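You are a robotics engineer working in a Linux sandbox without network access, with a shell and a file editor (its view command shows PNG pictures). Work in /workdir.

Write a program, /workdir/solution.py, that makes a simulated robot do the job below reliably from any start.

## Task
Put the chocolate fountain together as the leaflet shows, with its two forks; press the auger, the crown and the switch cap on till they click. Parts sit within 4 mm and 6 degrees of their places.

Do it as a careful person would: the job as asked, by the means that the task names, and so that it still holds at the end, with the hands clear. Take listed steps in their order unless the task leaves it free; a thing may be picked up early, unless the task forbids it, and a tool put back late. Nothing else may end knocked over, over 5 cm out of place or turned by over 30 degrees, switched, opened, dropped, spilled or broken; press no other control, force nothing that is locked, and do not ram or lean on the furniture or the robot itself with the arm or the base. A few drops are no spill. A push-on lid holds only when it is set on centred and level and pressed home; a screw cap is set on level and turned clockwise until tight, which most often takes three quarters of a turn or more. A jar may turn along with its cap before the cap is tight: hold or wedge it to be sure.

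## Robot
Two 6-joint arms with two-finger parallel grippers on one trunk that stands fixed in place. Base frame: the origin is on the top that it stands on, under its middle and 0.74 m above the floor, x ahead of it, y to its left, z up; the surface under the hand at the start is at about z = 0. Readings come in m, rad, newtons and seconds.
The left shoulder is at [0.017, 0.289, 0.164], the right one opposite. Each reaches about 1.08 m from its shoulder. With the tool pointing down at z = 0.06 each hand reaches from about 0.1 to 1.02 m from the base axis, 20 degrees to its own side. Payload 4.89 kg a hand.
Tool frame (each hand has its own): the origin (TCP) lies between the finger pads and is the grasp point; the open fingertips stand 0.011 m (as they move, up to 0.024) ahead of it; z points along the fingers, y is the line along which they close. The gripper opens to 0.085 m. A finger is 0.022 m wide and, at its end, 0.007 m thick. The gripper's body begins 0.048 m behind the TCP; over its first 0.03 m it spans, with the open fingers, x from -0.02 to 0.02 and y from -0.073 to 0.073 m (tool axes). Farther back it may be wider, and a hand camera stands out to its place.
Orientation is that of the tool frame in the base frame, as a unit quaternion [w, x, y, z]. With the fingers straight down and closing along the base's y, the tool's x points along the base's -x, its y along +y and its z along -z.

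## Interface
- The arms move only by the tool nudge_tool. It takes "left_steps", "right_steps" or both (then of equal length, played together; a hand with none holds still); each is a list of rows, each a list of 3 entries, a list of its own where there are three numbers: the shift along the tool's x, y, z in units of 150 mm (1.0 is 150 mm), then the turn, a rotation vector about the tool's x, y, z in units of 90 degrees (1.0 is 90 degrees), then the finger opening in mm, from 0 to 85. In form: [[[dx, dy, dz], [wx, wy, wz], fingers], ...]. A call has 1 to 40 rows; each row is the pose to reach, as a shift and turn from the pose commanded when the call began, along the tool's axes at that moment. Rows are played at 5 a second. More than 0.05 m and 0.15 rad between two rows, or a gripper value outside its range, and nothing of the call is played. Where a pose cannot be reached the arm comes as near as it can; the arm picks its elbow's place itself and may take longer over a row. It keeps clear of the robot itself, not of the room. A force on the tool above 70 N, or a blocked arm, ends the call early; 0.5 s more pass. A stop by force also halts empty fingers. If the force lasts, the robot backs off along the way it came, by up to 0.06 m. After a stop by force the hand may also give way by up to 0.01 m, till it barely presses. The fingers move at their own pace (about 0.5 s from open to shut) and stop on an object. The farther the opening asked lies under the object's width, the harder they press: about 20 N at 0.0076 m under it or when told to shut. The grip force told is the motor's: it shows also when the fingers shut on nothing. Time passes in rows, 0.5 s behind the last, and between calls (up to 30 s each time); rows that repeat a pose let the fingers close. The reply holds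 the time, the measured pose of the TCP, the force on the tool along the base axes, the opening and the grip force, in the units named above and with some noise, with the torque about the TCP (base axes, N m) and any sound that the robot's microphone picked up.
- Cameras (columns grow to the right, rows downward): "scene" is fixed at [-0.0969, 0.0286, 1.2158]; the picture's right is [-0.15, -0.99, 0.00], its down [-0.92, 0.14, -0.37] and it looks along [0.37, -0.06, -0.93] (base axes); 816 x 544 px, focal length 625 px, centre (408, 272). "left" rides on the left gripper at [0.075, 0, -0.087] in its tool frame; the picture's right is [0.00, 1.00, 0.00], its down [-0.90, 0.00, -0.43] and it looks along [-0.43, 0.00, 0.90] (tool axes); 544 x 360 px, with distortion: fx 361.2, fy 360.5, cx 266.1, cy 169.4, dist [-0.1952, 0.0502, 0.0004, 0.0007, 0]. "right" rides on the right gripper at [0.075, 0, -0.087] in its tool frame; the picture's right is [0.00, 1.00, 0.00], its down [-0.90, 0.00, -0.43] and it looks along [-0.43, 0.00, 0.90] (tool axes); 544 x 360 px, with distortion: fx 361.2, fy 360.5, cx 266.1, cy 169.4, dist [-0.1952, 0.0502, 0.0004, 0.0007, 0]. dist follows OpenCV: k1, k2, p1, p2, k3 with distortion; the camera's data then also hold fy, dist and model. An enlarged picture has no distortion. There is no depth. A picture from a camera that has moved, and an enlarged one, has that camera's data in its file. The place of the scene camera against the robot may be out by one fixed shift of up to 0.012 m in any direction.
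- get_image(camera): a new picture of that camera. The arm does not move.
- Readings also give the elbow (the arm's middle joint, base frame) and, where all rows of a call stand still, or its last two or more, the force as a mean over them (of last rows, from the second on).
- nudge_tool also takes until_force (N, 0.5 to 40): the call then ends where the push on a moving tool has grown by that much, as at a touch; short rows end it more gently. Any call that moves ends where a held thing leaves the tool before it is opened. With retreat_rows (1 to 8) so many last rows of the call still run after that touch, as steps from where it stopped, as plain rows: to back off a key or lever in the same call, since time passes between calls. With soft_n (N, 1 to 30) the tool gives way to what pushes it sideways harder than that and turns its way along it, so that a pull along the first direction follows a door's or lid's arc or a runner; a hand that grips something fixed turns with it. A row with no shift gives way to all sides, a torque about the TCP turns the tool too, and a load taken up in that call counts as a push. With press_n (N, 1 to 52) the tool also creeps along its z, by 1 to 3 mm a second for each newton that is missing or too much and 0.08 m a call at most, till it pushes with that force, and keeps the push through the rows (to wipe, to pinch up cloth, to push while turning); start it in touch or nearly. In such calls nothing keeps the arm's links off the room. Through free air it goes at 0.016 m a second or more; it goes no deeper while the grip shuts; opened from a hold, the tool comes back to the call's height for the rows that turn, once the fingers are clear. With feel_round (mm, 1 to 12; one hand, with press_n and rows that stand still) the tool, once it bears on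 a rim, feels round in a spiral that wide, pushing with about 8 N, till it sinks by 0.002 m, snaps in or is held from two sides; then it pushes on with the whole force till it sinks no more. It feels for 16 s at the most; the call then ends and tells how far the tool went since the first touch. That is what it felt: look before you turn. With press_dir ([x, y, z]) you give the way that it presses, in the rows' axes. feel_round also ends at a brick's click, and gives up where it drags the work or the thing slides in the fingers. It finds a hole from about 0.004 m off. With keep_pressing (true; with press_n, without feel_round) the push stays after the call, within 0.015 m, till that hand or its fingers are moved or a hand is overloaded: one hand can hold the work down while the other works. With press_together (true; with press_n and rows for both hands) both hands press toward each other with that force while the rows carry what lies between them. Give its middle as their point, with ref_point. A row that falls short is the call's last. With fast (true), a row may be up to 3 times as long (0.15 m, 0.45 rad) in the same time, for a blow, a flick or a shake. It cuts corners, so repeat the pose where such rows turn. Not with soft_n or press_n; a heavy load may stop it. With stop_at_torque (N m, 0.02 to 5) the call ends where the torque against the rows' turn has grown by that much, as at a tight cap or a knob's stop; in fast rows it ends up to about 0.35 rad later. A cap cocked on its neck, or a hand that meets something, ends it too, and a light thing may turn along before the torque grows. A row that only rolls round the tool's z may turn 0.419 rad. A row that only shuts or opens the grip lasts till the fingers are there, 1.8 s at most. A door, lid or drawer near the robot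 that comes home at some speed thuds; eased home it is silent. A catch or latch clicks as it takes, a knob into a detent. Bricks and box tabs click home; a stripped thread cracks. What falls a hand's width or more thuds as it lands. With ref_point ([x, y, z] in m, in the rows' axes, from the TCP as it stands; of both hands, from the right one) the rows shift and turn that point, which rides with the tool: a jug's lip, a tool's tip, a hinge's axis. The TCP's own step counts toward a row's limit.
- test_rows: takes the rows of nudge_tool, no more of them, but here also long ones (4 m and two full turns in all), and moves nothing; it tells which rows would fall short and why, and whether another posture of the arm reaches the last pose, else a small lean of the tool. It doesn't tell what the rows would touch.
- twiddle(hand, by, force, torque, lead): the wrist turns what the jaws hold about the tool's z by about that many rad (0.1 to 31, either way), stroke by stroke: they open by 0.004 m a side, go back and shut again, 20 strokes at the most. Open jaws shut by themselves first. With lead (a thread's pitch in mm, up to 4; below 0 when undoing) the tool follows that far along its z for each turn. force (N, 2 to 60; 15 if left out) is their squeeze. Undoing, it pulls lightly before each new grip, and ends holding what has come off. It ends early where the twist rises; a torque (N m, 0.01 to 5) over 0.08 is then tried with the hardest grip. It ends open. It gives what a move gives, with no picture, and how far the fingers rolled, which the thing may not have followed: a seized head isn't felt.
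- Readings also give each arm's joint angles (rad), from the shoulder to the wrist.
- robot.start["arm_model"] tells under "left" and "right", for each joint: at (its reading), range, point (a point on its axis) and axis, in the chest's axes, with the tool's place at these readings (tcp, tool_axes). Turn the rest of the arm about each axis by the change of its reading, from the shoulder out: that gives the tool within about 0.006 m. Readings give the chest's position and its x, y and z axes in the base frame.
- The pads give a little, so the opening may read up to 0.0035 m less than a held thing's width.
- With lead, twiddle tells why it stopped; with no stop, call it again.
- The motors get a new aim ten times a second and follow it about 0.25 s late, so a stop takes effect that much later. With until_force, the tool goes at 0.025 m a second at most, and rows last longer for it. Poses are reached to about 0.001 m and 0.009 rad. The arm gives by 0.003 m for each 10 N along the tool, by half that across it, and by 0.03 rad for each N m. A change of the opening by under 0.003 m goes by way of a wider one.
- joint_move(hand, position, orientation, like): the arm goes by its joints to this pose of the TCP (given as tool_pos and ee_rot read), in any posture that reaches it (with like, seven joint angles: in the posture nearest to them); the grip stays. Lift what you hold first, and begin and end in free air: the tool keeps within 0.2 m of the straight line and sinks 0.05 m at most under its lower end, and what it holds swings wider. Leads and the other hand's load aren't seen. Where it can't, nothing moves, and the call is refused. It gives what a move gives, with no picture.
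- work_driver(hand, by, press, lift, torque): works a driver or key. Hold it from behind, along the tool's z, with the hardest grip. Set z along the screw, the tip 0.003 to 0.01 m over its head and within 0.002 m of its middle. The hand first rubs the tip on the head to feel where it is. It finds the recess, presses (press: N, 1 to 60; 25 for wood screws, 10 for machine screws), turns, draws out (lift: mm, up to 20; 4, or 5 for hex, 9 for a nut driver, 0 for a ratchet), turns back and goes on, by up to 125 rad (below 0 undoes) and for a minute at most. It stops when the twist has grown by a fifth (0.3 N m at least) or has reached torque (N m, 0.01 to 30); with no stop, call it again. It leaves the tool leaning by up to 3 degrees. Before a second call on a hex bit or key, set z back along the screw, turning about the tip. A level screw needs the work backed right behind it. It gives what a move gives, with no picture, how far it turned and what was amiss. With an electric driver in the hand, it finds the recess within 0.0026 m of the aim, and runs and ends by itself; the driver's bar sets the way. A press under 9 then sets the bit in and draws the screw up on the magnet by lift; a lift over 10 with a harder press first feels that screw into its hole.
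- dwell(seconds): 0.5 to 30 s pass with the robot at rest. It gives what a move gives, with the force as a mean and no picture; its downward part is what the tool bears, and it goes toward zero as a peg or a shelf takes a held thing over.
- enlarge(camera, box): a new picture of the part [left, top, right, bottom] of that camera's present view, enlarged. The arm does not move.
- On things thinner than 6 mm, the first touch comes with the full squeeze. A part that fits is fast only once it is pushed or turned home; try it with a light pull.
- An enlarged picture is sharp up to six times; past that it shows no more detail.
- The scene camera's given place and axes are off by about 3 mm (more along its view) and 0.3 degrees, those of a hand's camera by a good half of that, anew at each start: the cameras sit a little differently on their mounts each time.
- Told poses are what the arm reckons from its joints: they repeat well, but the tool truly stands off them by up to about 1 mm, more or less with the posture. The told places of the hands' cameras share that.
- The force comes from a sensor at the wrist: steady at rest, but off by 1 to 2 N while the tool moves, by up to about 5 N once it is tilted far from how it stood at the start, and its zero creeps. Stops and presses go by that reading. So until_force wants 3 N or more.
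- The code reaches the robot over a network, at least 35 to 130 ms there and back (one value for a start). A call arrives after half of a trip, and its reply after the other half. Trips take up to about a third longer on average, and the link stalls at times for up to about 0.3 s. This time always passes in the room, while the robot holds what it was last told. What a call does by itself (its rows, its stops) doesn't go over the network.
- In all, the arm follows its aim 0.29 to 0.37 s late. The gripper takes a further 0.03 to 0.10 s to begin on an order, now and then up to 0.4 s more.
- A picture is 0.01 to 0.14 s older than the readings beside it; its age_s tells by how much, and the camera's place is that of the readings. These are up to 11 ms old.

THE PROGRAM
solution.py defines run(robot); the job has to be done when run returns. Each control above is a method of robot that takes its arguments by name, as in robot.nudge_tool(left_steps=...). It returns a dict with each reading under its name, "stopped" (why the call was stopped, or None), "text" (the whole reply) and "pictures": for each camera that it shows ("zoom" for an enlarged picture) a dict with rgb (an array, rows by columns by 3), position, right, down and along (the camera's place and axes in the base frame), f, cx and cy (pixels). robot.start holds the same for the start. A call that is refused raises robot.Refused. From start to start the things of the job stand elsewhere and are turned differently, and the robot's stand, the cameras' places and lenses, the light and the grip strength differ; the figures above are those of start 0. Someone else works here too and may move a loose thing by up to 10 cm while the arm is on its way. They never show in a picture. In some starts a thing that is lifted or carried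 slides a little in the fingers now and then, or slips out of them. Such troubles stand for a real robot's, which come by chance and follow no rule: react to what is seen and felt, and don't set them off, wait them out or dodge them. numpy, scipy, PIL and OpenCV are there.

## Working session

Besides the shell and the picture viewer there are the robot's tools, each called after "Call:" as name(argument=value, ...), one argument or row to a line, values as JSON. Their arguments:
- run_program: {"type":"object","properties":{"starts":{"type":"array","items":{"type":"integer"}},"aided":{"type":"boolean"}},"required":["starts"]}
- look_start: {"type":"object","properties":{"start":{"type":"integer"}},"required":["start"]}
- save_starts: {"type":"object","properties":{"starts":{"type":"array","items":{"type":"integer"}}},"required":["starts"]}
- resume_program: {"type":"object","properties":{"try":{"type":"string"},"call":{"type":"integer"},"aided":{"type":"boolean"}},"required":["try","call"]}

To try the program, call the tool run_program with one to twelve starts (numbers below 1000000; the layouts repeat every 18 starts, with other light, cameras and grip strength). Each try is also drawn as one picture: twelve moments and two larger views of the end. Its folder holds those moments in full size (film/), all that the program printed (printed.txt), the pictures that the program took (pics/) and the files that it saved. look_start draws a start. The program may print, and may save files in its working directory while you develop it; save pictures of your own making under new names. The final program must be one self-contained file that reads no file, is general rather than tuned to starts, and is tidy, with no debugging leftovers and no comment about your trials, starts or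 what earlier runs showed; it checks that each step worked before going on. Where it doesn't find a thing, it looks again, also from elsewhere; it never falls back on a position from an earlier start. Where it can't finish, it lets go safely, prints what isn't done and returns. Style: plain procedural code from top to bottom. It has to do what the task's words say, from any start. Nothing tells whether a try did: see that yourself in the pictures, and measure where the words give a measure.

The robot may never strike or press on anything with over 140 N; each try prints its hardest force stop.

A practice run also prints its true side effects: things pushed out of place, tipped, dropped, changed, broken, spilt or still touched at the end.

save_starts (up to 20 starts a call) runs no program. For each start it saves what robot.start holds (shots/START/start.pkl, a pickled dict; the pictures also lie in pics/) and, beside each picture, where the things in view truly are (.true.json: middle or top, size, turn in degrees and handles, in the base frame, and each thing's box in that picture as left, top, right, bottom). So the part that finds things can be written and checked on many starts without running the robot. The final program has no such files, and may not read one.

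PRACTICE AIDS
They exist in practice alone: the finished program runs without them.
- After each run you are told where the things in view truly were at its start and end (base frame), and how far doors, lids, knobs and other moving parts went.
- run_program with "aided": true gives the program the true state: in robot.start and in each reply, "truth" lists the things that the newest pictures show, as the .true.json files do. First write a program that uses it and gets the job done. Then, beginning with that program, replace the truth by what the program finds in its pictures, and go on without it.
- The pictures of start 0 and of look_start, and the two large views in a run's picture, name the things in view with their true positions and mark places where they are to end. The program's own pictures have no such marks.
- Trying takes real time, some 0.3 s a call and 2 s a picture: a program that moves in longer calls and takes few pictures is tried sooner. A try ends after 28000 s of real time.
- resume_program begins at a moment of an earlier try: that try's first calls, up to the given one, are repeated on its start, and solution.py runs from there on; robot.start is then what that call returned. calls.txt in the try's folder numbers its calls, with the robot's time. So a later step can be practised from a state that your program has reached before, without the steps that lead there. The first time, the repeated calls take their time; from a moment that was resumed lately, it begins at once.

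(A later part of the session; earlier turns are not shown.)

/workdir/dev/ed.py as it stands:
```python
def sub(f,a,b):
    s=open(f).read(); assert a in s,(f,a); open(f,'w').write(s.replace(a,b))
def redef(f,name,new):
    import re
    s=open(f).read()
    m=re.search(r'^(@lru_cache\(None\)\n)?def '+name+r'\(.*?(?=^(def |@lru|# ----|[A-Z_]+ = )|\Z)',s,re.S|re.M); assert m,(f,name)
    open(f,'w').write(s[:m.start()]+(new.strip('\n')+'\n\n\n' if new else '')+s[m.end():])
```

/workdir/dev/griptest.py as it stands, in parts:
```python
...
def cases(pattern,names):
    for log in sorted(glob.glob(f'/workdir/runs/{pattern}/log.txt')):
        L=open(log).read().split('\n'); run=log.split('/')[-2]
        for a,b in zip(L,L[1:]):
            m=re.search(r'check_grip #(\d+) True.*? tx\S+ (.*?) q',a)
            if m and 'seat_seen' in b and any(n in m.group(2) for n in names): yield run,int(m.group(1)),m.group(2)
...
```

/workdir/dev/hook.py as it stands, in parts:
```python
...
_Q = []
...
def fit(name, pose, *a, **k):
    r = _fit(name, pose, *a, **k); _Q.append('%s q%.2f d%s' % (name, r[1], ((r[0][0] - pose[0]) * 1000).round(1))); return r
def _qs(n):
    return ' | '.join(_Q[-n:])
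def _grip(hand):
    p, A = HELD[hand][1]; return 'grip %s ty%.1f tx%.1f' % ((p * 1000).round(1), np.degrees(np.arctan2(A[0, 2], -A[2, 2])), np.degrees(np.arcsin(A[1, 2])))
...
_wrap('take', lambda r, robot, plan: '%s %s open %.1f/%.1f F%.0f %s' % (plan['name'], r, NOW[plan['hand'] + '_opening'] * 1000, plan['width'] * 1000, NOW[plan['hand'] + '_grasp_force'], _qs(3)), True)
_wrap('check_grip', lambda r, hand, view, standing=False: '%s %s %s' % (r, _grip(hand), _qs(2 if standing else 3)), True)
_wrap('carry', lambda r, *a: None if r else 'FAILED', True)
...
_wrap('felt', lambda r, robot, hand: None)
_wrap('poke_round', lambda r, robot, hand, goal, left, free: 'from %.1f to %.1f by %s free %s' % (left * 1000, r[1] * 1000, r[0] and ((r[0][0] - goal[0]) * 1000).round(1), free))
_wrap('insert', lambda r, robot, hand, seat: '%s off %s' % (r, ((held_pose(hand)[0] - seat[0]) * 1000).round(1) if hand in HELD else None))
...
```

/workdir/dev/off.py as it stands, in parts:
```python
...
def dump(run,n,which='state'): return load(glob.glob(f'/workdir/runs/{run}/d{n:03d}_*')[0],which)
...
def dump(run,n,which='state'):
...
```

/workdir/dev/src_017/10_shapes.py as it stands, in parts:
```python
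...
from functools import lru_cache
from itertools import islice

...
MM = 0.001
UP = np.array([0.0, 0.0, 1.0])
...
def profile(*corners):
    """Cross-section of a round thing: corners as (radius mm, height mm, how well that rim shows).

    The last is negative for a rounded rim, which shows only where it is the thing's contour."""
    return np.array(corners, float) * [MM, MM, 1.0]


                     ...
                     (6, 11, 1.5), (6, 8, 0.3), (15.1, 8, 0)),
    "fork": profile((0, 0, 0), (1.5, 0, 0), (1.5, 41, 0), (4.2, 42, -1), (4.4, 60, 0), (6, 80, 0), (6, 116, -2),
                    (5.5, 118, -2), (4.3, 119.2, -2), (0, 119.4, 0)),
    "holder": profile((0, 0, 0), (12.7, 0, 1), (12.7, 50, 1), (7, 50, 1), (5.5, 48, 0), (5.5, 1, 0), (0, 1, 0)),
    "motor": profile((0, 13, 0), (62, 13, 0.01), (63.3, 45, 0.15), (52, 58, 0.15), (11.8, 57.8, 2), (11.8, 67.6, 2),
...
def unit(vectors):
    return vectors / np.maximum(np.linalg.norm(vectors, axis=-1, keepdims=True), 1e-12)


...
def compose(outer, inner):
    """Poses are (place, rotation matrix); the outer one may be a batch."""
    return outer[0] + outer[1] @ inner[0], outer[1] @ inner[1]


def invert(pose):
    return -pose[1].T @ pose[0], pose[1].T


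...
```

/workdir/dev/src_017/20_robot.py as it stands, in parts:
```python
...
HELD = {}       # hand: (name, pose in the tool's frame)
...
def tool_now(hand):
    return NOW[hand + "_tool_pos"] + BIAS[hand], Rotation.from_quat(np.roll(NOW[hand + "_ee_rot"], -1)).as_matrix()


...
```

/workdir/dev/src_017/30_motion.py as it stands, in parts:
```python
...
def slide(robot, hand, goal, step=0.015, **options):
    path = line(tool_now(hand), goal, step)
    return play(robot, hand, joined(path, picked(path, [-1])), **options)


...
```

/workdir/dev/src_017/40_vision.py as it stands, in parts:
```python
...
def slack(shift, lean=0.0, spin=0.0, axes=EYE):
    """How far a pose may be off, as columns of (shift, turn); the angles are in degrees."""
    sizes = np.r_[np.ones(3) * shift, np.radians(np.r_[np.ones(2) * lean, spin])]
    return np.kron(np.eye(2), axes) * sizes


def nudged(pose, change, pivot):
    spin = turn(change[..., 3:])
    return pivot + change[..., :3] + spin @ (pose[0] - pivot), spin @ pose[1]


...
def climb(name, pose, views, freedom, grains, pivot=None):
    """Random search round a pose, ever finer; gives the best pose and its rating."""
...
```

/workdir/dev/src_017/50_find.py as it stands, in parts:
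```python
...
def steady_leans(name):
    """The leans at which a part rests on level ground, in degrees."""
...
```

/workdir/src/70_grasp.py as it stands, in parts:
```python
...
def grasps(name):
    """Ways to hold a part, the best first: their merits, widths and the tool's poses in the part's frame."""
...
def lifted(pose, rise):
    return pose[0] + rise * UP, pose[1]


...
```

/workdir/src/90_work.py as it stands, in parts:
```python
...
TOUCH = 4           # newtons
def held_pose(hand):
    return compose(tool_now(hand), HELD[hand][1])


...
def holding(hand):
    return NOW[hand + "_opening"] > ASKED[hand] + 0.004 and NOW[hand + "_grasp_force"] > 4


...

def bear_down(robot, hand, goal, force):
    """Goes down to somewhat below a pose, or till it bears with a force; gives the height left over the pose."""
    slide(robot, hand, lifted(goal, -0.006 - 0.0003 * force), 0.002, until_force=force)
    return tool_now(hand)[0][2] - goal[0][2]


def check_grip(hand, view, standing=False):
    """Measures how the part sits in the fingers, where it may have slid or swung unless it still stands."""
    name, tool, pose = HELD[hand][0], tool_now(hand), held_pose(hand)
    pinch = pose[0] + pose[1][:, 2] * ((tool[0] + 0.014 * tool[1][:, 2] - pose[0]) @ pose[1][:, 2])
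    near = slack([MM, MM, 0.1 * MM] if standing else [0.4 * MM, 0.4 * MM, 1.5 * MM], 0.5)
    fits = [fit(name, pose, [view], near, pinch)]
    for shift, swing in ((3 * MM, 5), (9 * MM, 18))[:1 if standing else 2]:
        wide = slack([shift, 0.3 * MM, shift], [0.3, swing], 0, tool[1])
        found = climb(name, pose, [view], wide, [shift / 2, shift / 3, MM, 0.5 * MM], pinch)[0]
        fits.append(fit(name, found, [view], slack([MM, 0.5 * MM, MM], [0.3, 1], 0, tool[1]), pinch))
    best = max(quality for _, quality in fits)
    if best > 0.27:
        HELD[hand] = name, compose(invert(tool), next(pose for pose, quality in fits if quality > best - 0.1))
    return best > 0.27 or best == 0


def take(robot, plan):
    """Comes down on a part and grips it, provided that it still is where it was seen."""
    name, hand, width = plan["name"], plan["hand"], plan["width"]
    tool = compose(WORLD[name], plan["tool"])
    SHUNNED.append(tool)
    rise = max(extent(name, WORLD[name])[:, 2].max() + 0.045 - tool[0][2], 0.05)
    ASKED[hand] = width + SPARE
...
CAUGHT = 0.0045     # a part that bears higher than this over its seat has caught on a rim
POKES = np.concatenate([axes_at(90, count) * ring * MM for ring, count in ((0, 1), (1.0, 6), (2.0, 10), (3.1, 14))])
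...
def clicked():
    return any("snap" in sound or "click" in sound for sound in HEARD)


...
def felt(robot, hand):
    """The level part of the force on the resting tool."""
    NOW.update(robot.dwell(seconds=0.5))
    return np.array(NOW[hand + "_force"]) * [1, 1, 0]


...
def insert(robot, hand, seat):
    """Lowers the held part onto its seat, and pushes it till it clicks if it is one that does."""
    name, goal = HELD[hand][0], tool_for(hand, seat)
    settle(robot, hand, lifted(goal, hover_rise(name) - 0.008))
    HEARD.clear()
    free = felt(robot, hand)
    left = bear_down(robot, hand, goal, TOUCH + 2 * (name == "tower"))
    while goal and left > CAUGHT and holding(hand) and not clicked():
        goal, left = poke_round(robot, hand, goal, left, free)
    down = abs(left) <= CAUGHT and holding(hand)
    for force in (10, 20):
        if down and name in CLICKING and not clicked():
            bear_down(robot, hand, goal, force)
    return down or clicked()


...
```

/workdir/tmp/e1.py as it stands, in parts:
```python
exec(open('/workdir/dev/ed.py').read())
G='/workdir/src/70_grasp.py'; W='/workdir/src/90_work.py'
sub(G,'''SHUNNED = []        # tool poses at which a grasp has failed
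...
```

```bash
cd /workdir && export OMP_NUM_THREADS=1 OPENBLAS_NUM_THREADS=1 && cat > tmp/e2.py <<'EOF'
exec(open('/workdir/dev/ed.py').read())
S='/workdir/src/10_shapes.py'; W='/workdir/src/90_work.py'
sub(S,'''    "fork": profile((0, 0, 0), (1.5, 0, 0), (1.5, 41, 0), (4.2, 42, -1), (4.4, 60, 0), (6, 80, 0), (6, 116, -2),
                    (5.5, 118, -2), (4.3, 119.2, -2), (0, 119.4, 0)),
''','''    "fork": profile((0, 0, 0), (1.5, 22, 0), (1.5, 39, 0), (3.1, 39.5, -4), (4.05, 46, -4), (4.4, 60, 0),
                    (5.95, 80, -0.3), (5.95, 116, -5), (5.5, 118, -5), (4.3, 119.2, -5), (0, 119.4, 0)),
''')
redef(W,'check_grip','''
def check_grip(hand, view, standing=False):
    """Measures how the part sits in the fingers, where it may have sunk or swung unless it still stands.

    The further a fit lies from what was known, the better it has to be."""
    name, tool, pose = HELD[hand][0], tool_now(hand), held_pose(hand)
    pinch = pose[0] + pose[1][:, 2] * ((tool[0] + 0.014 * tool[1][:, 2] - pose[0]) @ pose[1][:, 2])
    starts = [(pose, 0.0)]
    for shift, swing in ((3 * MM, 5), (9 * MM, 18))[:1 if standing else 2]:
        wide = slack([shift, 0.3 * MM, shift], [0.3, swing], 0, tool[1])
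        starts.append((climb(name, pose, [view], wide, [shift / 2, shift / 3, MM, 0.5 * MM], pinch)[0], 0.12))
    for sink, swing in [] if standing else product(np.arange(-6, 13, 3) * MM, np.radians(np.linspace(-7.5, 7.5, 7))):
        doubt = 0.03 + 3 * abs(sink) + 0.35 * abs(swing)
        starts.append((nudged(pose, np.r_[-sink * UP, swing * tool[1][:, 1]], pinch), doubt))
    near = slack([MM, MM, 0.1 * MM] if standing else [0.5 * MM, 0.5 * MM, 1.5 * MM]) + slack(0, [0.5, 0.7], 0, tool[1])
    fits = [(*fit(name, start, [view], near, pinch), doubt) for start, doubt in starts]
    pose, quality, _ = max(fits, key=lambda entry: entry[1] - entry[2])
    if max(entry[1] for entry in fits) > 0.27:
        HELD[hand] = name, compose(invert(tool), pose)
        return True
    return quality == 0
''')
sub(S,'from itertools import islice','from itertools import islice, product')
redef(W,'poke_round','''
def poke_round(robot, hand, goal, aim, left, free):
    """Tries places round an aim where the held part has caught, first those that it is pushed toward.

    Keeps near the goal.  Gives the first aim at which the part sinks further, and the height that is left there."""
    push = unit(felt(robot, hand) - free)
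    for offset in POKES[np.argsort(np.linalg.norm(POKES, axis=1) - 0.45 * POKES @ push)]:
        poke = aim[0] + offset, aim[1]
        if np.linalg.norm(poke[0] - goal[0]) > 0.004:
            continue
        if offset.any():
            slide(robot, hand, lifted(tool_now(hand), 0.003))
            slide(robot, hand, lifted(poke, left + 0.003), until_force=TOUCH)
        reached = bear_down(robot, hand, poke, TOUCH)
        if reached < left - 0.003 or clicked() or not holding(hand):
            return poke, reached
    return None, left
''')
sub(W,'''    left = bear_down(robot, hand, goal, TOUCH + 2 * (name == "tower"))
    while goal and left > CAUGHT and holding(hand) and not clicked():
        goal, left = poke_round(robot, hand, goal, left, free)
''','''    aim, left = goal, bear_down(robot, hand, goal, TOUCH + 2 * (name == "tower"))
    while aim and left > CAUGHT and holding(hand) and not clicked():
        aim, left = poke_round(robot, hand, goal, aim, left, free)
''')
sub(W,'''            bear_down(robot, hand, goal, force)
    return down or clicked()''','''            bear_down(robot, hand, aim, force)
    return down or clicked()''')
sub('/workdir/dev/hook.py','lambda r, robot, hand, goal, left, free:','lambda r, robot, hand, goal, aim, left, free:')
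sub('/workdir/dev/hook.py',"(r, _grip(hand), _qs(2 if standing else 3))","(r, _grip(hand), _qs(2) if standing else ' | '.join(_Q[-52:-49]) + ' best ' + max(_Q[-49:], key=lambda s: s.split(' q')[1]))")
EOF
python3 tmp/e2.py && unset PATCH; cat > tmp/q10.py <<'EOF'
import sys,os; sys.path.insert(0,'/workdir/dev')
exec(open('/workdir/dev/off.py').read())
def g(h): p,A=HELD[h][1]; return np.r_[p*1000,np.degrees(np.arctan2(A[0, 2], -A[2, 2])), np.degrees(np.arcsin(A[1, 2]))].round(1)
for run,n in (('019_start115',79),('019_start115',83),('012_start21',36),('013_start24',41),('013_start45',29),('013_start48',20),('013_start51',41),('014_start66',13),('014_start67',64),('014_start69',8),('014_start69',63),('017_start93',43),('019_start113',35),('019_start113',49)):
    d=dump(run,n); v=d['views'][0]; h=v['hand']; after=g(h); d=dump(run,n,'before'); b=g(h); ok=check_grip(h,d['views'][0]); print(run,n,HELD[h][0],ok,'before',b,'old',after,'new',g(h))
print([steady_leans(n) for n in ('green fork',)], len(grasps('green fork')[0]))
EOF
(python3 dev/griptest.py '017_start*' fork cap auger > tmp/g0.txt 2>&1 &); python3 tmp/q10.py; sleep 150; cat tmp/g0.txt
```

```text
019_start115 79 green fork True before [  0.8   1.7 119.1  -0.   -0.9] old [  2.1   0.9 119.4  -0.7  -0.6] new [  7.8   1.  119.5  -3.7  -0.6]
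019_start115 83 green fork True before [  2.8   0.  119.5  -1.   -0.2] old [  3.5   0.  119.1  -1.4  -0.2] new [ 10.1   0.4 119.2  -4.9  -0.4]
012_start21 36 large tier True before [-24.9  -1.   38.4  39.6   0.3] old [-30.7  -0.6  44.4  38.6   0.1] new [-30.4  -0.6  43.9  39.    0.1]
013_start24 41 tower True before [ 49.5   0.5  44.2 -59.7  -0. ] old [ 52.3   0.3  47.3 -60.    0.3] new [ 52.2   0.1  48.5 -57.3  -0. ]
013_start45 29 tower True before [-1.   0.3 99.   0.6 -0.1] old [ -1.4   0.5 108.5   1.   -0.1] new [ -1.7   0.5 108.4   1.   -0.1]
013_start48 20 basin True before [-3.   0.1 28.4  9.8  0.1] old [-13.1   0.3  24.1  55.2   0.2] new [-13.1   0.3  25.1  55.9   0.2]
013_start51 41 large tier True before [-23.4  -0.3  35.6  40.4   0. ] old [-27.5   0.9  40.3  40.4  -0.6] new [-27.9   1.2  41.1  40.2  -0.7]
014_start66 13 cap True before [  2.8   0.6  28.  -29.7  -0. ] old [ -0.4   0.5  29.3 -27.1   0.1] new [  1.1   0.6  27.3 -27.6  -0.1]
014_start67 64 small tier True before [-18.5   0.3  41.3  29.9   0.1] old [-19.4   0.8  39.2  26.    0.2] new [-19.5   0.8  39.3  25.9   0. ]
014_start69 8 cap True before [  0.4   0.3  25.7 -49.4   0. ] old [ -5.3  -0.3  32.8 -47.4   0. ] new [ -3.3   0.7  30.  -47.7  -0.1]
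014_start69 63 middle tier True before [-19.4   0.2  39.8  29.9  -0.1] old [-20.1   0.2  39.8  26.4  -0.1] new [-19.9   0.2  39.6  26.9  -0.1]
017_start93 43 middle tier True before [-19.5  -0.1  40.4  29.9   0.3] old [-22.1   0.8  45.1  29.5  -1.2] new [-22.    0.7  44.9  29.4  -0.8]
019_start113 35 tower True before [-52.1   0.7 -14.1 119.3   0.1] old [-54.1   0.2  -9.3 115.7   0. ] new [-53.4   0.4 -10.7 116.7  -0.1]
019_start113 49 large tier True before [-23.1   0.6  37.1  40.1   0. ] old [-22.7   0.7  43.8  33.    0.1] new [-22.6   0.7  43.5  33.2   0. ]
[(0, 85, 180)] 226
cap    n12 | none xy0.4/0.8 z1.2 a0.6 bad0.00 | slide xy0.4/0.8 z1.9 a4.5 bad0.00 | swing xy0.4/0.7 z1.1 a5.7 bad0.00 | both xy0.7/1.0 z1.5 a4.1 bad0.00
auger  n12 | none xy0.2/0.5 z0.9 a0.1 bad0.00 | slide xy0.2/0.4 z1.0 a0.2 bad0.00 | swing xy0.3/0.4 z0.8 a0.2 bad0.00 | both xy0.3/0.4 z0.8 a0.2 bad0.00
fork   n23 | none xy0.3/1.2 z1.2 a0.7 bad0.04 | slide xy0.4/1.5 z1.2 a1.4 bad0.00 | swing xy0.9/2.0 z1.2 a1.0 bad0.04 | both xy0.8/2.0 z1.8 a1.3 bad0.04
```

```bash
cd /workdir && ls && ls dev runs src && cat dev/mk.sh && wc -l src/*.py
```

```text
dev
pics
runs
shots
solution.py
src
start0
tmp
dev:
doubt.py
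drop.py
e1.py
e2.py
e3.py
e4.py
e5.py
e6.py
ed.py
griptest.py
hook.py
kin.py
lib0.py
mc.py
meas.py
meas2.py
meas3.py
mk.sh
mont.py
off.py
pieces.py
prof.py
seatstat.py
show.py
src_013
src_015
src_017
sum.py
t1.py
t2.py
t3.py
t4.py
t5.py
tr.py

runs:
002_start2
003_start2
004_start1
005_start1
006_start0
006_start10
006_start4
006_start5
006_start6
006_start9
007_start1
008_start1
008_start3
009_start1
009_start3
010_start3
010_start7
011_start20
011_start26
011_start27
011_start28
011_start29
011_start30
011_start31
011_start32
011_start33
011_start34
011_start35
011_start41
012_start21
012_start22
012_start25
012_start36
012_start37
012_start38
013_start23
013_start24
013_start44
013_start45
013_start46
013_start47
013_start48
013_start49
013_start50
013_start51
013_start52
013_start53
014_start59
014_start63
014_start66
014_start67
014_start69
014_start77
015_start55
015_start57
015_start61
015_start62
016_start80
016_start81
016_start82
016_start83
016_start84
016_start85
016_start86
016_start87
016_start88
016_start89
016_start90
016_start91
017_start102
017_start103
017_start104
017_start105
017_start107
017_start92
017_start93
017_start94
017_start95
017_start96
017_start97
017_start99
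018_start103
019_start108
019_start113
019_start115

src:
10_shapes.py
20_robot.py
30_motion.py
40_vision.py
50_find.py
60_look.py
70_grasp.py
80_plan.py
90_work.py
#!/bin/bash
cd /workdir; cat src/*.py dev/hook.py "$@" > solution.py; python3 -m py_compile solution.py && rm -rf __pycache__
   167 src/10_shapes.py
   222 src/20_robot.py
   219 src/30_motion.py
   413 src/40_vision.py
   211 src/50_find.py
   222 src/60_look.py
   148 src/70_grasp.py
    93 src/80_plan.py
   378 src/90_work.py
  2073 total
```

```bash
cd /workdir && cat src/10_shapes.py src/20_robot.py
```

```text
"""Puts the chocolate fountain together in the leaflet's order.

The hand cameras find every part by fitting its known outline to the edges in
the pictures.  A collision model of the arms and of what was found picks the
hand, the grasp and the way.  Each part is looked at again before it is taken,
while it is held and after it is let go.
"""
from functools import lru_cache
from itertools import islice, product

import cv2
import numpy as np
from scipy.spatial.transform import Rotation

MM = 0.001
UP = np.array([0.0, 0.0, 1.0])
EYE = np.eye(3)
RANDOM = np.random.default_rng(1)


# ---------------------------------------------------------------------------
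# Shapes
# ---------------------------------------------------------------------------

def profile(*corners):
    """Cross-section of a round thing: corners as (radius mm, height mm, how well that rim shows).

    The last is negative for a rounded rim, which shows only where it is the thing's contour."""
    return np.array(corners, float) * [MM, MM, 1.0]


def tier_profile(skirt, collar, bore):
    shoulder = collar + 0.6 * (skirt - collar)
    return profile((skirt - 3, 0, 0.3), (skirt, 0.3, 1), (skirt - 0.16 * (skirt - collar), 6.8, 0), (shoulder, 12.6, 0),
                   (collar + 0.3 * (skirt - collar), 16.3, 0), (collar, 18.3, 0.4), (collar, 32, 0.6),
                   (bore, 32, 1), (bore, 13, 1), (collar + 2, 13, 0), (shoulder - 1, 10, 0))


def box(low, high):
    """A convex body is a list of planes (normal, offset)."""
    return np.c_[np.r_[EYE, -EYE], np.r_[high, -np.array(low)]]


def slab(circles, top):
    """A flat body round some circles (x, y, radius) in mm, and round their mirror images."""
    x, y, r = np.array(circles).T * MM
    return np.array([(np.cos(a), np.sin(a), 0, (abs(np.cos(a)) * x + np.sin(a) * y + r).max())
                     for a in np.arange(16) * np.pi / 8] + [(0, 0, 1, top), (0, 0, -1, 0.01)])


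PROFILES = {
    "cap": profile((0, 10, 0), (3.4, 10, 0), (3.4, 0, 0.6), (13, 0, 1), (13, 14.7, -1), (12.3, 16, -1),
                   (11, 16.6, -1), (0, 17, 0)),
    "basin": profile((12.35, 0, 0.5), (62, 0, 0), (71, 7, 0.3), (80.6, 34, 1), (76.3, 34, 0.7), (68, 7, 0), (62, 4, 0),
                     (26.2, 4, 0), (26.2, 27.8, 0.7), (22.8, 27.5, 0.5), (22.8, 4, 0), (12.35, 4, 1)),
    "auger": profile((0, 11, 0), (4.4, 11, 0), (4.4, 0, 0.3), (11.2, 0, -1), (11.4, 101, 0), (4, 102, 0),
                     (4, 122.6, -1), (2.9, 124.6, 2), (0, 124.6, 0)),
    "tower": profile((12.3, 0, 0.5), (22.25, 0, 0.5), (22.25, 42, 1), (19.75, 42, 0), (19.75, 72, 1), (17.25, 72, 0),
                     (17.25, 100, 1), (14.75, 100, 0), (14.75, 129, 0), (14, 130, 1.5), (12.3, 130, 2)),
    "large tier": tier_profile(57.5, 24.1, 20.1),
    "middle tier": tier_profile(47.5, 21.7, 17.6),
    "small tier": tier_profile(37.5, 19.2, 15.1),
    "crown": profile((15.1, 0, 0.5), (18.7, 0, 0.4), (18.7, 11, 0.4), (25, 23, 1), (21.9, 23, 0.5), (15.9, 11, 0.5),
                     (6, 11, 1.5), (6, 8, 0.3), (15.1, 8, 0)),
    "fork": profile((0, 0, 0), (1.5, 22, 0), (1.5, 39, 0), (3.1, 39.5, -4), (4.05, 46, -4), (4.4, 60, 0),
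                    (5.95, 80, -0.3), (5.95, 116, -5), (5.5, 118, -5), (4.3, 119.2, -5), (0, 119.4, 0)),
    "holder": profile((0, 0, 0), (12.7, 0, 1), (12.7, 50, 1), (7, 50, 1), (5.5, 48, 0), (5.5, 1, 0), (0, 1, 0)),
    "motor": profile((0, 13, 0), (62, 13, 0.01), (63.3, 45, 0.15), (52, 58, 0.15), (11.8, 57.8, 2), (11.8, 67.6, 2),
                     (10.3, 69.5, 0), (4, 69.5, 1), (4, 79.4, 2), (3, 81, 0), (0, 81, 0)),
    "switch": profile((0, 13, 0), (16.1, 13, 0.3), (16.1, 15.8, 2), (3, 15.8, 0), (3, 24.8, 1), (2, 25.8, 0),
                      (0, 25.8, 0)),
    "sleeve": profile((5.5, 13, 0), (9.5, 13, 0.01), (9.5, 53, 0), (10.5, 53, 1), (10.5, 63.3, 1.5), (7.6, 63.4, 1),
                      (5.5, 60, 1)),
    "mast": profile((0, 0, 0), (52, 0, 0), (52, 95, 0), (0, 95, 0)),
}
SWITCH_AT = np.array([0.0, 0.1057, 0.0])
SLEEVE_AT = {"green fork": np.array([-0.024, -0.1077, 0.0]), "yellow fork": np.array([0.024, -0.1077, 0.0])}
NOWHERE = np.zeros(3)

# The round pieces of each thing, with their offsets in its frame.
PIECES = {name: [(name, NOWHERE)] for name in PROFILES}
PIECES["base"] = [("motor", NOWHERE), ("switch", SWITCH_AT)] + [("sleeve", at) for at in SLEEVE_AT.values()]
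for colour in ("green", "yellow"):
    PIECES[colour + " fork"] = PIECES["fork"]
    PIECES[colour + " holder"] = PIECES["holder"]

BOARD_HALF = np.array([0.16, 0.37])
BOARD_TOP = 0.015
LEAFLET_HALF, LEAFLET_DEPTH, LEAFLET_HEIGHT = 0.21, 0.148, 0.263
BODIES = {
    "table": [np.array([[0, 0, 1, 0.0]])],
    "back wall": [np.array([[-1, 0, 0, 0.0]])],
    "side wall": [np.array([[0, -1, 0, 0.0]])],
    "board": [box([*-BOARD_HALF, -0.1], [*BOARD_HALF, BOARD_TOP])],
    "base": [slab([(12, -75, 58), (35, 98, 35)], 0.013)],
    "leaflet": [np.r_[box([0, -LEAFLET_HALF, -0.1], [0.2, LEAFLET_HALF, LEAFLET_HEIGHT + 0.003]),
                      [[-0.871, 0, 0.491, 0.003]]]],
    "mast": [box([-0.12, -0.032, 0.085], [0.072, 0.032, 0.12]),
             np.array([[0.974, 0, 0.226, 0.046], [-0.974, 0, -0.226, -0.004], [0, 1, 0, 0.021], [0, -1, 0, 0.021],
                       [0, 0, -1, -0.1]])],
}


def holder_of(name):
    return name.replace("fork", "holder")


def height(name):
    return PROFILES[PIECES[name][0][0]][:, 1].max()


def radius(name):
    return PROFILES[PIECES[name][0][0]][:, 0].max()


def half_size(name):
    return max(radius(name), height(name) / 2)


def unit(vectors):
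    return vectors / np.maximum(np.linalg.norm(vectors, axis=-1, keepdims=True), 1e-12)


def grid(xs, ys, z=0.0):
    return np.stack(np.broadcast_arrays(xs[:, None], ys, z), -1).reshape(-1, 3)


def near_spots(centre, reach, step):
    offsets = np.arange(-reach, reach + step / 2, step)
    return grid(offsets, offsets) + centre * [1, 1, 0]


def turn(vector):
    return Rotation.from_rotvec(vector).as_matrix()


def yawed(degrees):
    return turn(np.multiply.outer(np.radians(degrees), UP))


def frame_along(axis):
    """The least turn that brings the vertical onto an axis."""
    pivot = np.cross(UP, axis) + [1e-9, 0, 0]
    return turn(unit(pivot) * np.arccos(np.clip(axis[..., 2:], -1, 1)))


def degrees_between(one, other):
    return np.degrees(np.arccos(np.clip(np.sum(one * other, -1), -1, 1)))


def lean_of(pose):
    return degrees_between(pose[1][..., 2], UP)


def compose(outer, inner):
    """Poses are (place, rotation matrix); the outer one may be a batch."""
    return outer[0] + outer[1] @ inner[0], outer[1] @ inner[1]


def invert(pose):
    return -pose[1].T @ pose[0], pose[1].T


def middle(name, pose):
    return pose[0] + pose[1][..., 2] * height(name) / 2


# ---------------------------------------------------------------------------
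# The robot's body and its clearances
# ---------------------------------------------------------------------------

SIDE = {"left": -1.0, "right": 1.0}
OTHER = {"left": "right", "right": "left"}
UPPER_ARM, FOREARM, WRIST_OFFSET, WRIST_LENGTH, TOOL_LENGTH = 0.425, 0.392, 0.134, 0.1, 0.242
JOINT_LOW = np.array([-2.85, -1.55, 0.25, -1.05, 0.35, -2.95])
JOINT_HIGH = np.array([1.5, 1.85, 2.78, 4.65, 2.8, 2.95])     # the first keeps the arm in front of the mast
TOOL_DOWN = np.diag([-1.0, 1.0, -1.0])
CAMERA_AT = np.array([0.075, 0.0, -0.087])
CAMERA_AXES = np.array([[0, 1, 0], [-0.9024, 0, -0.4308], [-0.4308, 0, 0.9024]])
WIDE_OPEN = 0.085

ARM_FOOT = {}   # hand: where its first two joint axes meet
NOW = {}        # the latest readings
WORLD = {}      # name: pose of everything that stands somewhere
MOUNTED = []    # the parts that are on the fountain
HELD = {}       # hand: (name, pose in the tool's frame)
ASKED = {}      # hand: the finger opening last asked for
BIAS = {hand: np.zeros(3) for hand in SIDE}     # what each arm's told places are off by, near the fountain


def arm_frames(hand, joints):
    """The arm's plane, its joints' places and the tool's pose, for rows of joint angles."""
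    joints = np.atleast_2d(joints)
    yaw = SIDE[hand] * joints[:, 0]
    ahead = np.stack([np.cos(yaw), np.sin(yaw), 0 * yaw], -1)
    across = np.cross(UP, ahead)
    angles = np.cumsum(np.c_[joints[:, 1:3], np.pi / 2 - joints[:, 3]], axis=1).T[..., None]
    upper, fore, link = np.sin(angles) * ahead + np.cos(angles) * UP
    inward = SIDE[hand] * across
    elbow = ARM_FOOT[hand] + UPPER_ARM * upper
    wrist = elbow + FOREARM * fore
    z = np.cos(joints[:, 4:5]) * inward + np.sin(joints[:, 4:5]) * np.cross(across, link)
    x = -link * np.cos(joints[:, 5:6]) - SIDE[hand] * np.cross(z, link) * np.sin(joints[:, 5:6])
    place = wrist + WRIST_OFFSET * inward + WRIST_LENGTH * link + TOOL_LENGTH * z
    return inward, elbow, wrist, link, (place, np.stack([x, np.cross(z, x), z], -1))


def tool_poses(hand, joints):
    return arm_frames(hand, joints)[-1]


def solve_joints(hand, poses):
    """Joint angles with the elbow up; NaN where a pose is out of reach."""
    side, axes = SIDE[hand], np.reshape(poses[1], (-1, 3, 3))
    x, z = axes[..., 0], axes[..., 2]
    wrist = np.atleast_2d(poses[0]) - TOOL_LENGTH * z - ARM_FOOT[hand]
    with np.errstate(invalid="ignore"):
        yaw = np.arctan2(wrist[:, 1], wrist[:, 0]) - np.arcsin(side * WRIST_OFFSET / np.hypot(*wrist[:, :2].T))
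        ahead = np.stack([np.cos(yaw), np.sin(yaw), 0 * yaw], -1)
        across = np.cross(UP, ahead)
        link = unit(np.cross(z, across))
        wrist = wrist - WRIST_LENGTH * link
        out, up = np.sum(wrist * ahead, -1), wrist[:, 2]
        elbow = np.arccos((out ** 2 + up ** 2 - UPPER_ARM ** 2 - FOREARM ** 2) / (2 * UPPER_ARM * FOREARM))
        shoulder = np.arctan2(out, up) - np.arctan2(FOREARM * np.sin(elbow), UPPER_ARM + FOREARM * np.cos(elbow))
        pitch = shoulder + elbow - np.arctan2(-link[:, 2], np.sum(link * ahead, -1))
        swing = np.arccos(side * np.sum(z * across, -1))
        roll = np.arctan2(-side * np.sum(x * np.cross(z, link), -1), -np.sum(x * link, -1))
        joints = np.stack([side * yaw, shoulder, elbow, pitch, swing, roll], -1)
        joints[~np.all((joints > JOINT_LOW) & (joints < JOINT_HIGH), axis=1)] = np.nan
    return joints


def joints_now(hand):
    return np.delete(NOW[hand + "_joint angles"], 2)


def tool_now(hand):
    return NOW[hand + "_tool_pos"] + BIAS[hand], Rotation.from_quat(np.roll(NOW[hand + "_ee_rot"], -1)).as_matrix()


def tip_reach(opening):
    """How far the fingertips stand ahead of the TCP."""
    return np.sqrt(0.0575 ** 2 - (opening / 2 - 0.0057) ** 2) - 0.0331


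def finger_balls(opening):
    """The finger on the tool's +y side, as balls (x, y, z, radius) in mm."""
    face, tip = opening / 2 / MM, tip_reach(opening) / MM
    joint, pivot = np.array([face + 7.5, tip - 44.5]), np.array([13.2, -77.5])
    swing = 0.57 - np.arcsin((joint[0] - pivot[0]) / 57.5)
    crank = np.array([30.6, -83.5]) + 30 * np.array([np.cos(swing), np.sin(swing)])
    balls = [(x, face + 3.75, tip - 3.75 - 6 * k, 3.75) for x in (-7.3, 0, 7.3) for k in range(6)]
    balls += [(x, face + y, tip, 0) for x in (-11, -5.5, 0, 5.5, 11) for y in (0, 7.5)]
    balls += [(x, face, tip - z, 0) for x in (-11, 11) for z in (6, 12, 18)]
    balls += [(x, face + 9.5, tip - 10 - 8 * k, 4.7) for x in (-6, 6) for k in range(4)]
    balls += [(x, *at, 6) for x in (-13.5, -4.5, 4.5, 13.5) for at in np.linspace(joint, pivot, 7)]
    balls += [(x, *at, 8.5) for x in (-10, 0, 10) for at in np.linspace(joint + [15, -5], crank, 5)]
    return np.array(balls) * MM


@lru_cache(None)
def hand_balls(opening):
    balls = [(x, y, z, r) for x in (-7, 7) for y, z, r in ((-14, -59, 12), (0, -58, 12), (14, -59, 12),
                                                         (-26, -75, 14), (26, -75, 14))]
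    balls += [(27 * np.cos(a), 27 * np.sin(a), -102, 11) for a in np.arange(8) * np.pi / 4]
    balls += [(0, 0, -128, 39), (0, 0, -160, 41), (0, 0, -195, 41), (-40, 0, -88, 20), (-40, 0, -104, 20),
              (77, 0, -92, 21), (52, 0, -105, 12)]
    finger = finger_balls(opening)
    return np.r_[finger, finger * [1, -1, 1, 1], np.array(balls) * MM]


@lru_cache(None)
def part_balls(name):
    """Points on the outside of a part, in its own frame."""
    corners = PROFILES[PIECES[name][0][0]][:, :2]
    points = []
    for start, end in zip(corners, np.roll(corners, -1, 0)):
        for r, z in np.linspace(start, end, 1 + int(np.linalg.norm(end - start) / 0.02), endpoint=False):
            if r >= 0.6 * corners[:, 0].max() or z in (0, corners[:, 1].max()):
                angles = np.linspace(0, 2 * np.pi, 6 + int(r / 0.003), endpoint=False)
                points += [(r * np.cos(a), r * np.sin(a), z, 0) for a in angles]
    return np.array(points)


def placed(balls, poses):
    """Balls carried to each of a batch of poses."""
    centres = np.reshape(poses[0], (-1, 1, 3)) + balls[:, :3] @ np.reshape(poses[1], (-1, 3, 3)).transpose(0, 2, 1)
    return np.concatenate([centres, np.broadcast_to(balls[:, 3:], (*centres.shape[:2], 1))], -1)


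def arm_balls(hand, joints):
    """The links, from the foot (balls 0-2) by the shoulder (3-13) and the elbow (14-23) to the wrist."""
    inward, elbow, wrist, link, (_, axes) = arm_frames(hand, joints)
    foot = ARM_FOOT[hand] + 0 * elbow
    knuckle = wrist + WRIST_OFFSET * inward
    balls = [(foot - drop * UP, size) for drop, size in ((0.14, 0.077), (0.07, 0.064), (0, 0.064))]
    balls += [(foot + offset * inward, size) for offset, size in ((0.07, 0.062), (0.12, 0.064), (0.162, 0.07))]
    balls += [(foot + share * (elbow - foot) + 0.138 * inward, 0.052) for share in np.linspace(0.11, 0.89, 8)]
    balls += [(elbow + offset * inward, 0.062) for offset in (0.15, 0.08, 0.015)]
    balls += [(elbow + share * (wrist - elbow) + 0.007 * inward, 0.043) for share in np.linspace(0.15, 0.88, 7)]
    balls += [(wrist + offset * inward, 0.045) for offset in (-0.01, 0.06, WRIST_OFFSET)]
    balls += [(knuckle + offset * link, 0.045) for offset in (-0.025, 0.05, WRIST_LENGTH)]
    balls += [(knuckle + WRIST_LENGTH * link - 0.025 * axes[..., 2], 0.045)]
    return np.stack([np.c_[centre, np.full(len(centre), size)] for centre, size in balls], 1)


def hull_balls(hand, joints, load=None):
    """A few large balls round the hand and its load, for keeping off the robot itself."""
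    balls = np.array([(0, 0, -190, 42), (0, 0, -150, 42), (0, 0, -110, 52), (77, 0, -92, 23), (-40, 0, -95, 25),
                      (0, 50, -72, 28), (0, -50, -72, 28), (0, 50, -38, 26), (0, -50, -38, 26), (0, 0, -60, 30),
                      (0, 42, 0, 20), (0, -42, 0, 20), (0, 0, 5, 25)]) * MM
    if load:
        balls = np.r_[balls, placed(part_balls(load[0])[::3] + [0, 0, 0, 0.003], load[1])[0]]
    return placed(balls, tool_poses(hand, joints))


def ball_gap(one, other):
    squares = ((one[:, :, None, :3] ** 2).sum(-1) + (other[:, None, :, :3] ** 2).sum(-1)
               - 2 * one[..., :3] @ other[..., :3].transpose(0, 2, 1))
    return (np.sqrt(abs(squares)) - one[:, :, None, 3] - other[:, None, :, 3]).min((1, 2))


@lru_cache(None)
def distance_table(piece):
    """Signed distance to a profile, over radius and height, in cells of a quarter millimetre."""
    corners = PROFILES[piece][:, :2]
    cells = (np.r_[corners, corners[:1]] + [0, 0.02]) / 0.00025
    inside = np.zeros(tuple(int(size) + 80 for size in cells.max(0)[::-1]), np.uint8)
    cv2.fillPoly(inside, [np.round(cells).astype(np.int32)], 1)
    outward, inward = (cv2.distanceTransform(mask, cv2.DIST_L2, cv2.DIST_MASK_PRECISE) for mask in (1 - inside, inside))
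    return (outward - inward) * 0.00025


def distance_to(name, pose, points):
    local = (points - pose[0]) @ pose[1]
    nearest = np.full(points.shape[:-1], 9.0)
    for planes in BODIES.get(name, ()):
        nearest = np.minimum(nearest, (local @ planes[:, :3].T - planes[:, 3]).max(-1))
    for piece, offset in PIECES.get(name, ()):
        table = distance_table(piece)
        out = np.hypot(local[..., 0] - offset[0], local[..., 1] - offset[1]) / 0.00025
        up = (local[..., 2] + 0.02) / 0.00025
        column, row = np.minimum(out, table.shape[1] - 1), np.clip(up, 0, table.shape[0] - 1)
        beyond = np.hypot(out - column, up - row) * 0.00025
        nearest = np.minimum(nearest, table[(row + 0.5).astype(int), (column + 0.5).astype(int)] + 0.9 * beyond)
    return nearest


def gap_to(things, balls, enough=0.05):
    """The least gap between each set of balls and the things, up to what is enough."""
    gaps = np.full(len(balls), enough)
    centres = balls[..., :3].mean(1)
    reach = (np.linalg.norm(balls[..., :3] - centres[:, None], axis=-1) + balls[..., 3]).max(1)
    for name, pose in things.items():
        near = np.flatnonzero(distance_to(name, pose, centres) - reach < gaps)
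        gap = distance_to(name, pose, balls[near, :, :3]) - balls[near, :, 3]
        gaps[near] = np.minimum(gaps[near], gap.min(1))
    return gaps


def world_without(*names):
    return {name: pose for name, pose in WORLD.items() if name not in names}


def gap_between_arms(hand, joints, other_joints, load=None):
    arms = (hand, joints, load), (OTHER[hand], other_joints, HELD.get(OTHER[hand]))
    return ball_gap(*(np.concatenate([arm_balls(side, angles), hull_balls(side, angles, held)], 1)
                      for side, angles, held in arms))


def arm_gap(hand, joints, load=None):
    """How far the arm's links stay from the room, and its hand from its own links and the mast."""
    links, hull = arm_balls(hand, joints), hull_balls(hand, joints, load)
    own = np.minimum(ball_gap(hull, links[:, :22]), ball_gap(links[:, 24:], links[:, :14]))
    own = np.minimum(own, ball_gap(hull, arm_balls(OTHER[hand], joints_now(OTHER[hand]))[:, :3]))
    return np.minimum(np.minimum(own, gap_to({"mast": WORLD["mast"]}, hull)), gap_to(WORLD, links[:, 3:]))


def free_gap(hand, joints):
    """The least gap of the whole arm, with its load, to everything else."""
    load = HELD.get(hand)
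    balls = hand_balls(round(ASKED[hand], 3))
    if load:
        balls = np.r_[hand_balls(round(NOW[hand + "_opening"], 3)), placed(part_balls(load[0]), load[1])[0]]
    gaps = np.minimum(gap_to(WORLD, placed(balls, tool_poses(hand, joints))), arm_gap(hand, joints, load) - 0.005)
    return np.minimum(gaps, gap_between_arms(hand, joints, joints_now(OTHER[hand]), load) - 0.015)
```

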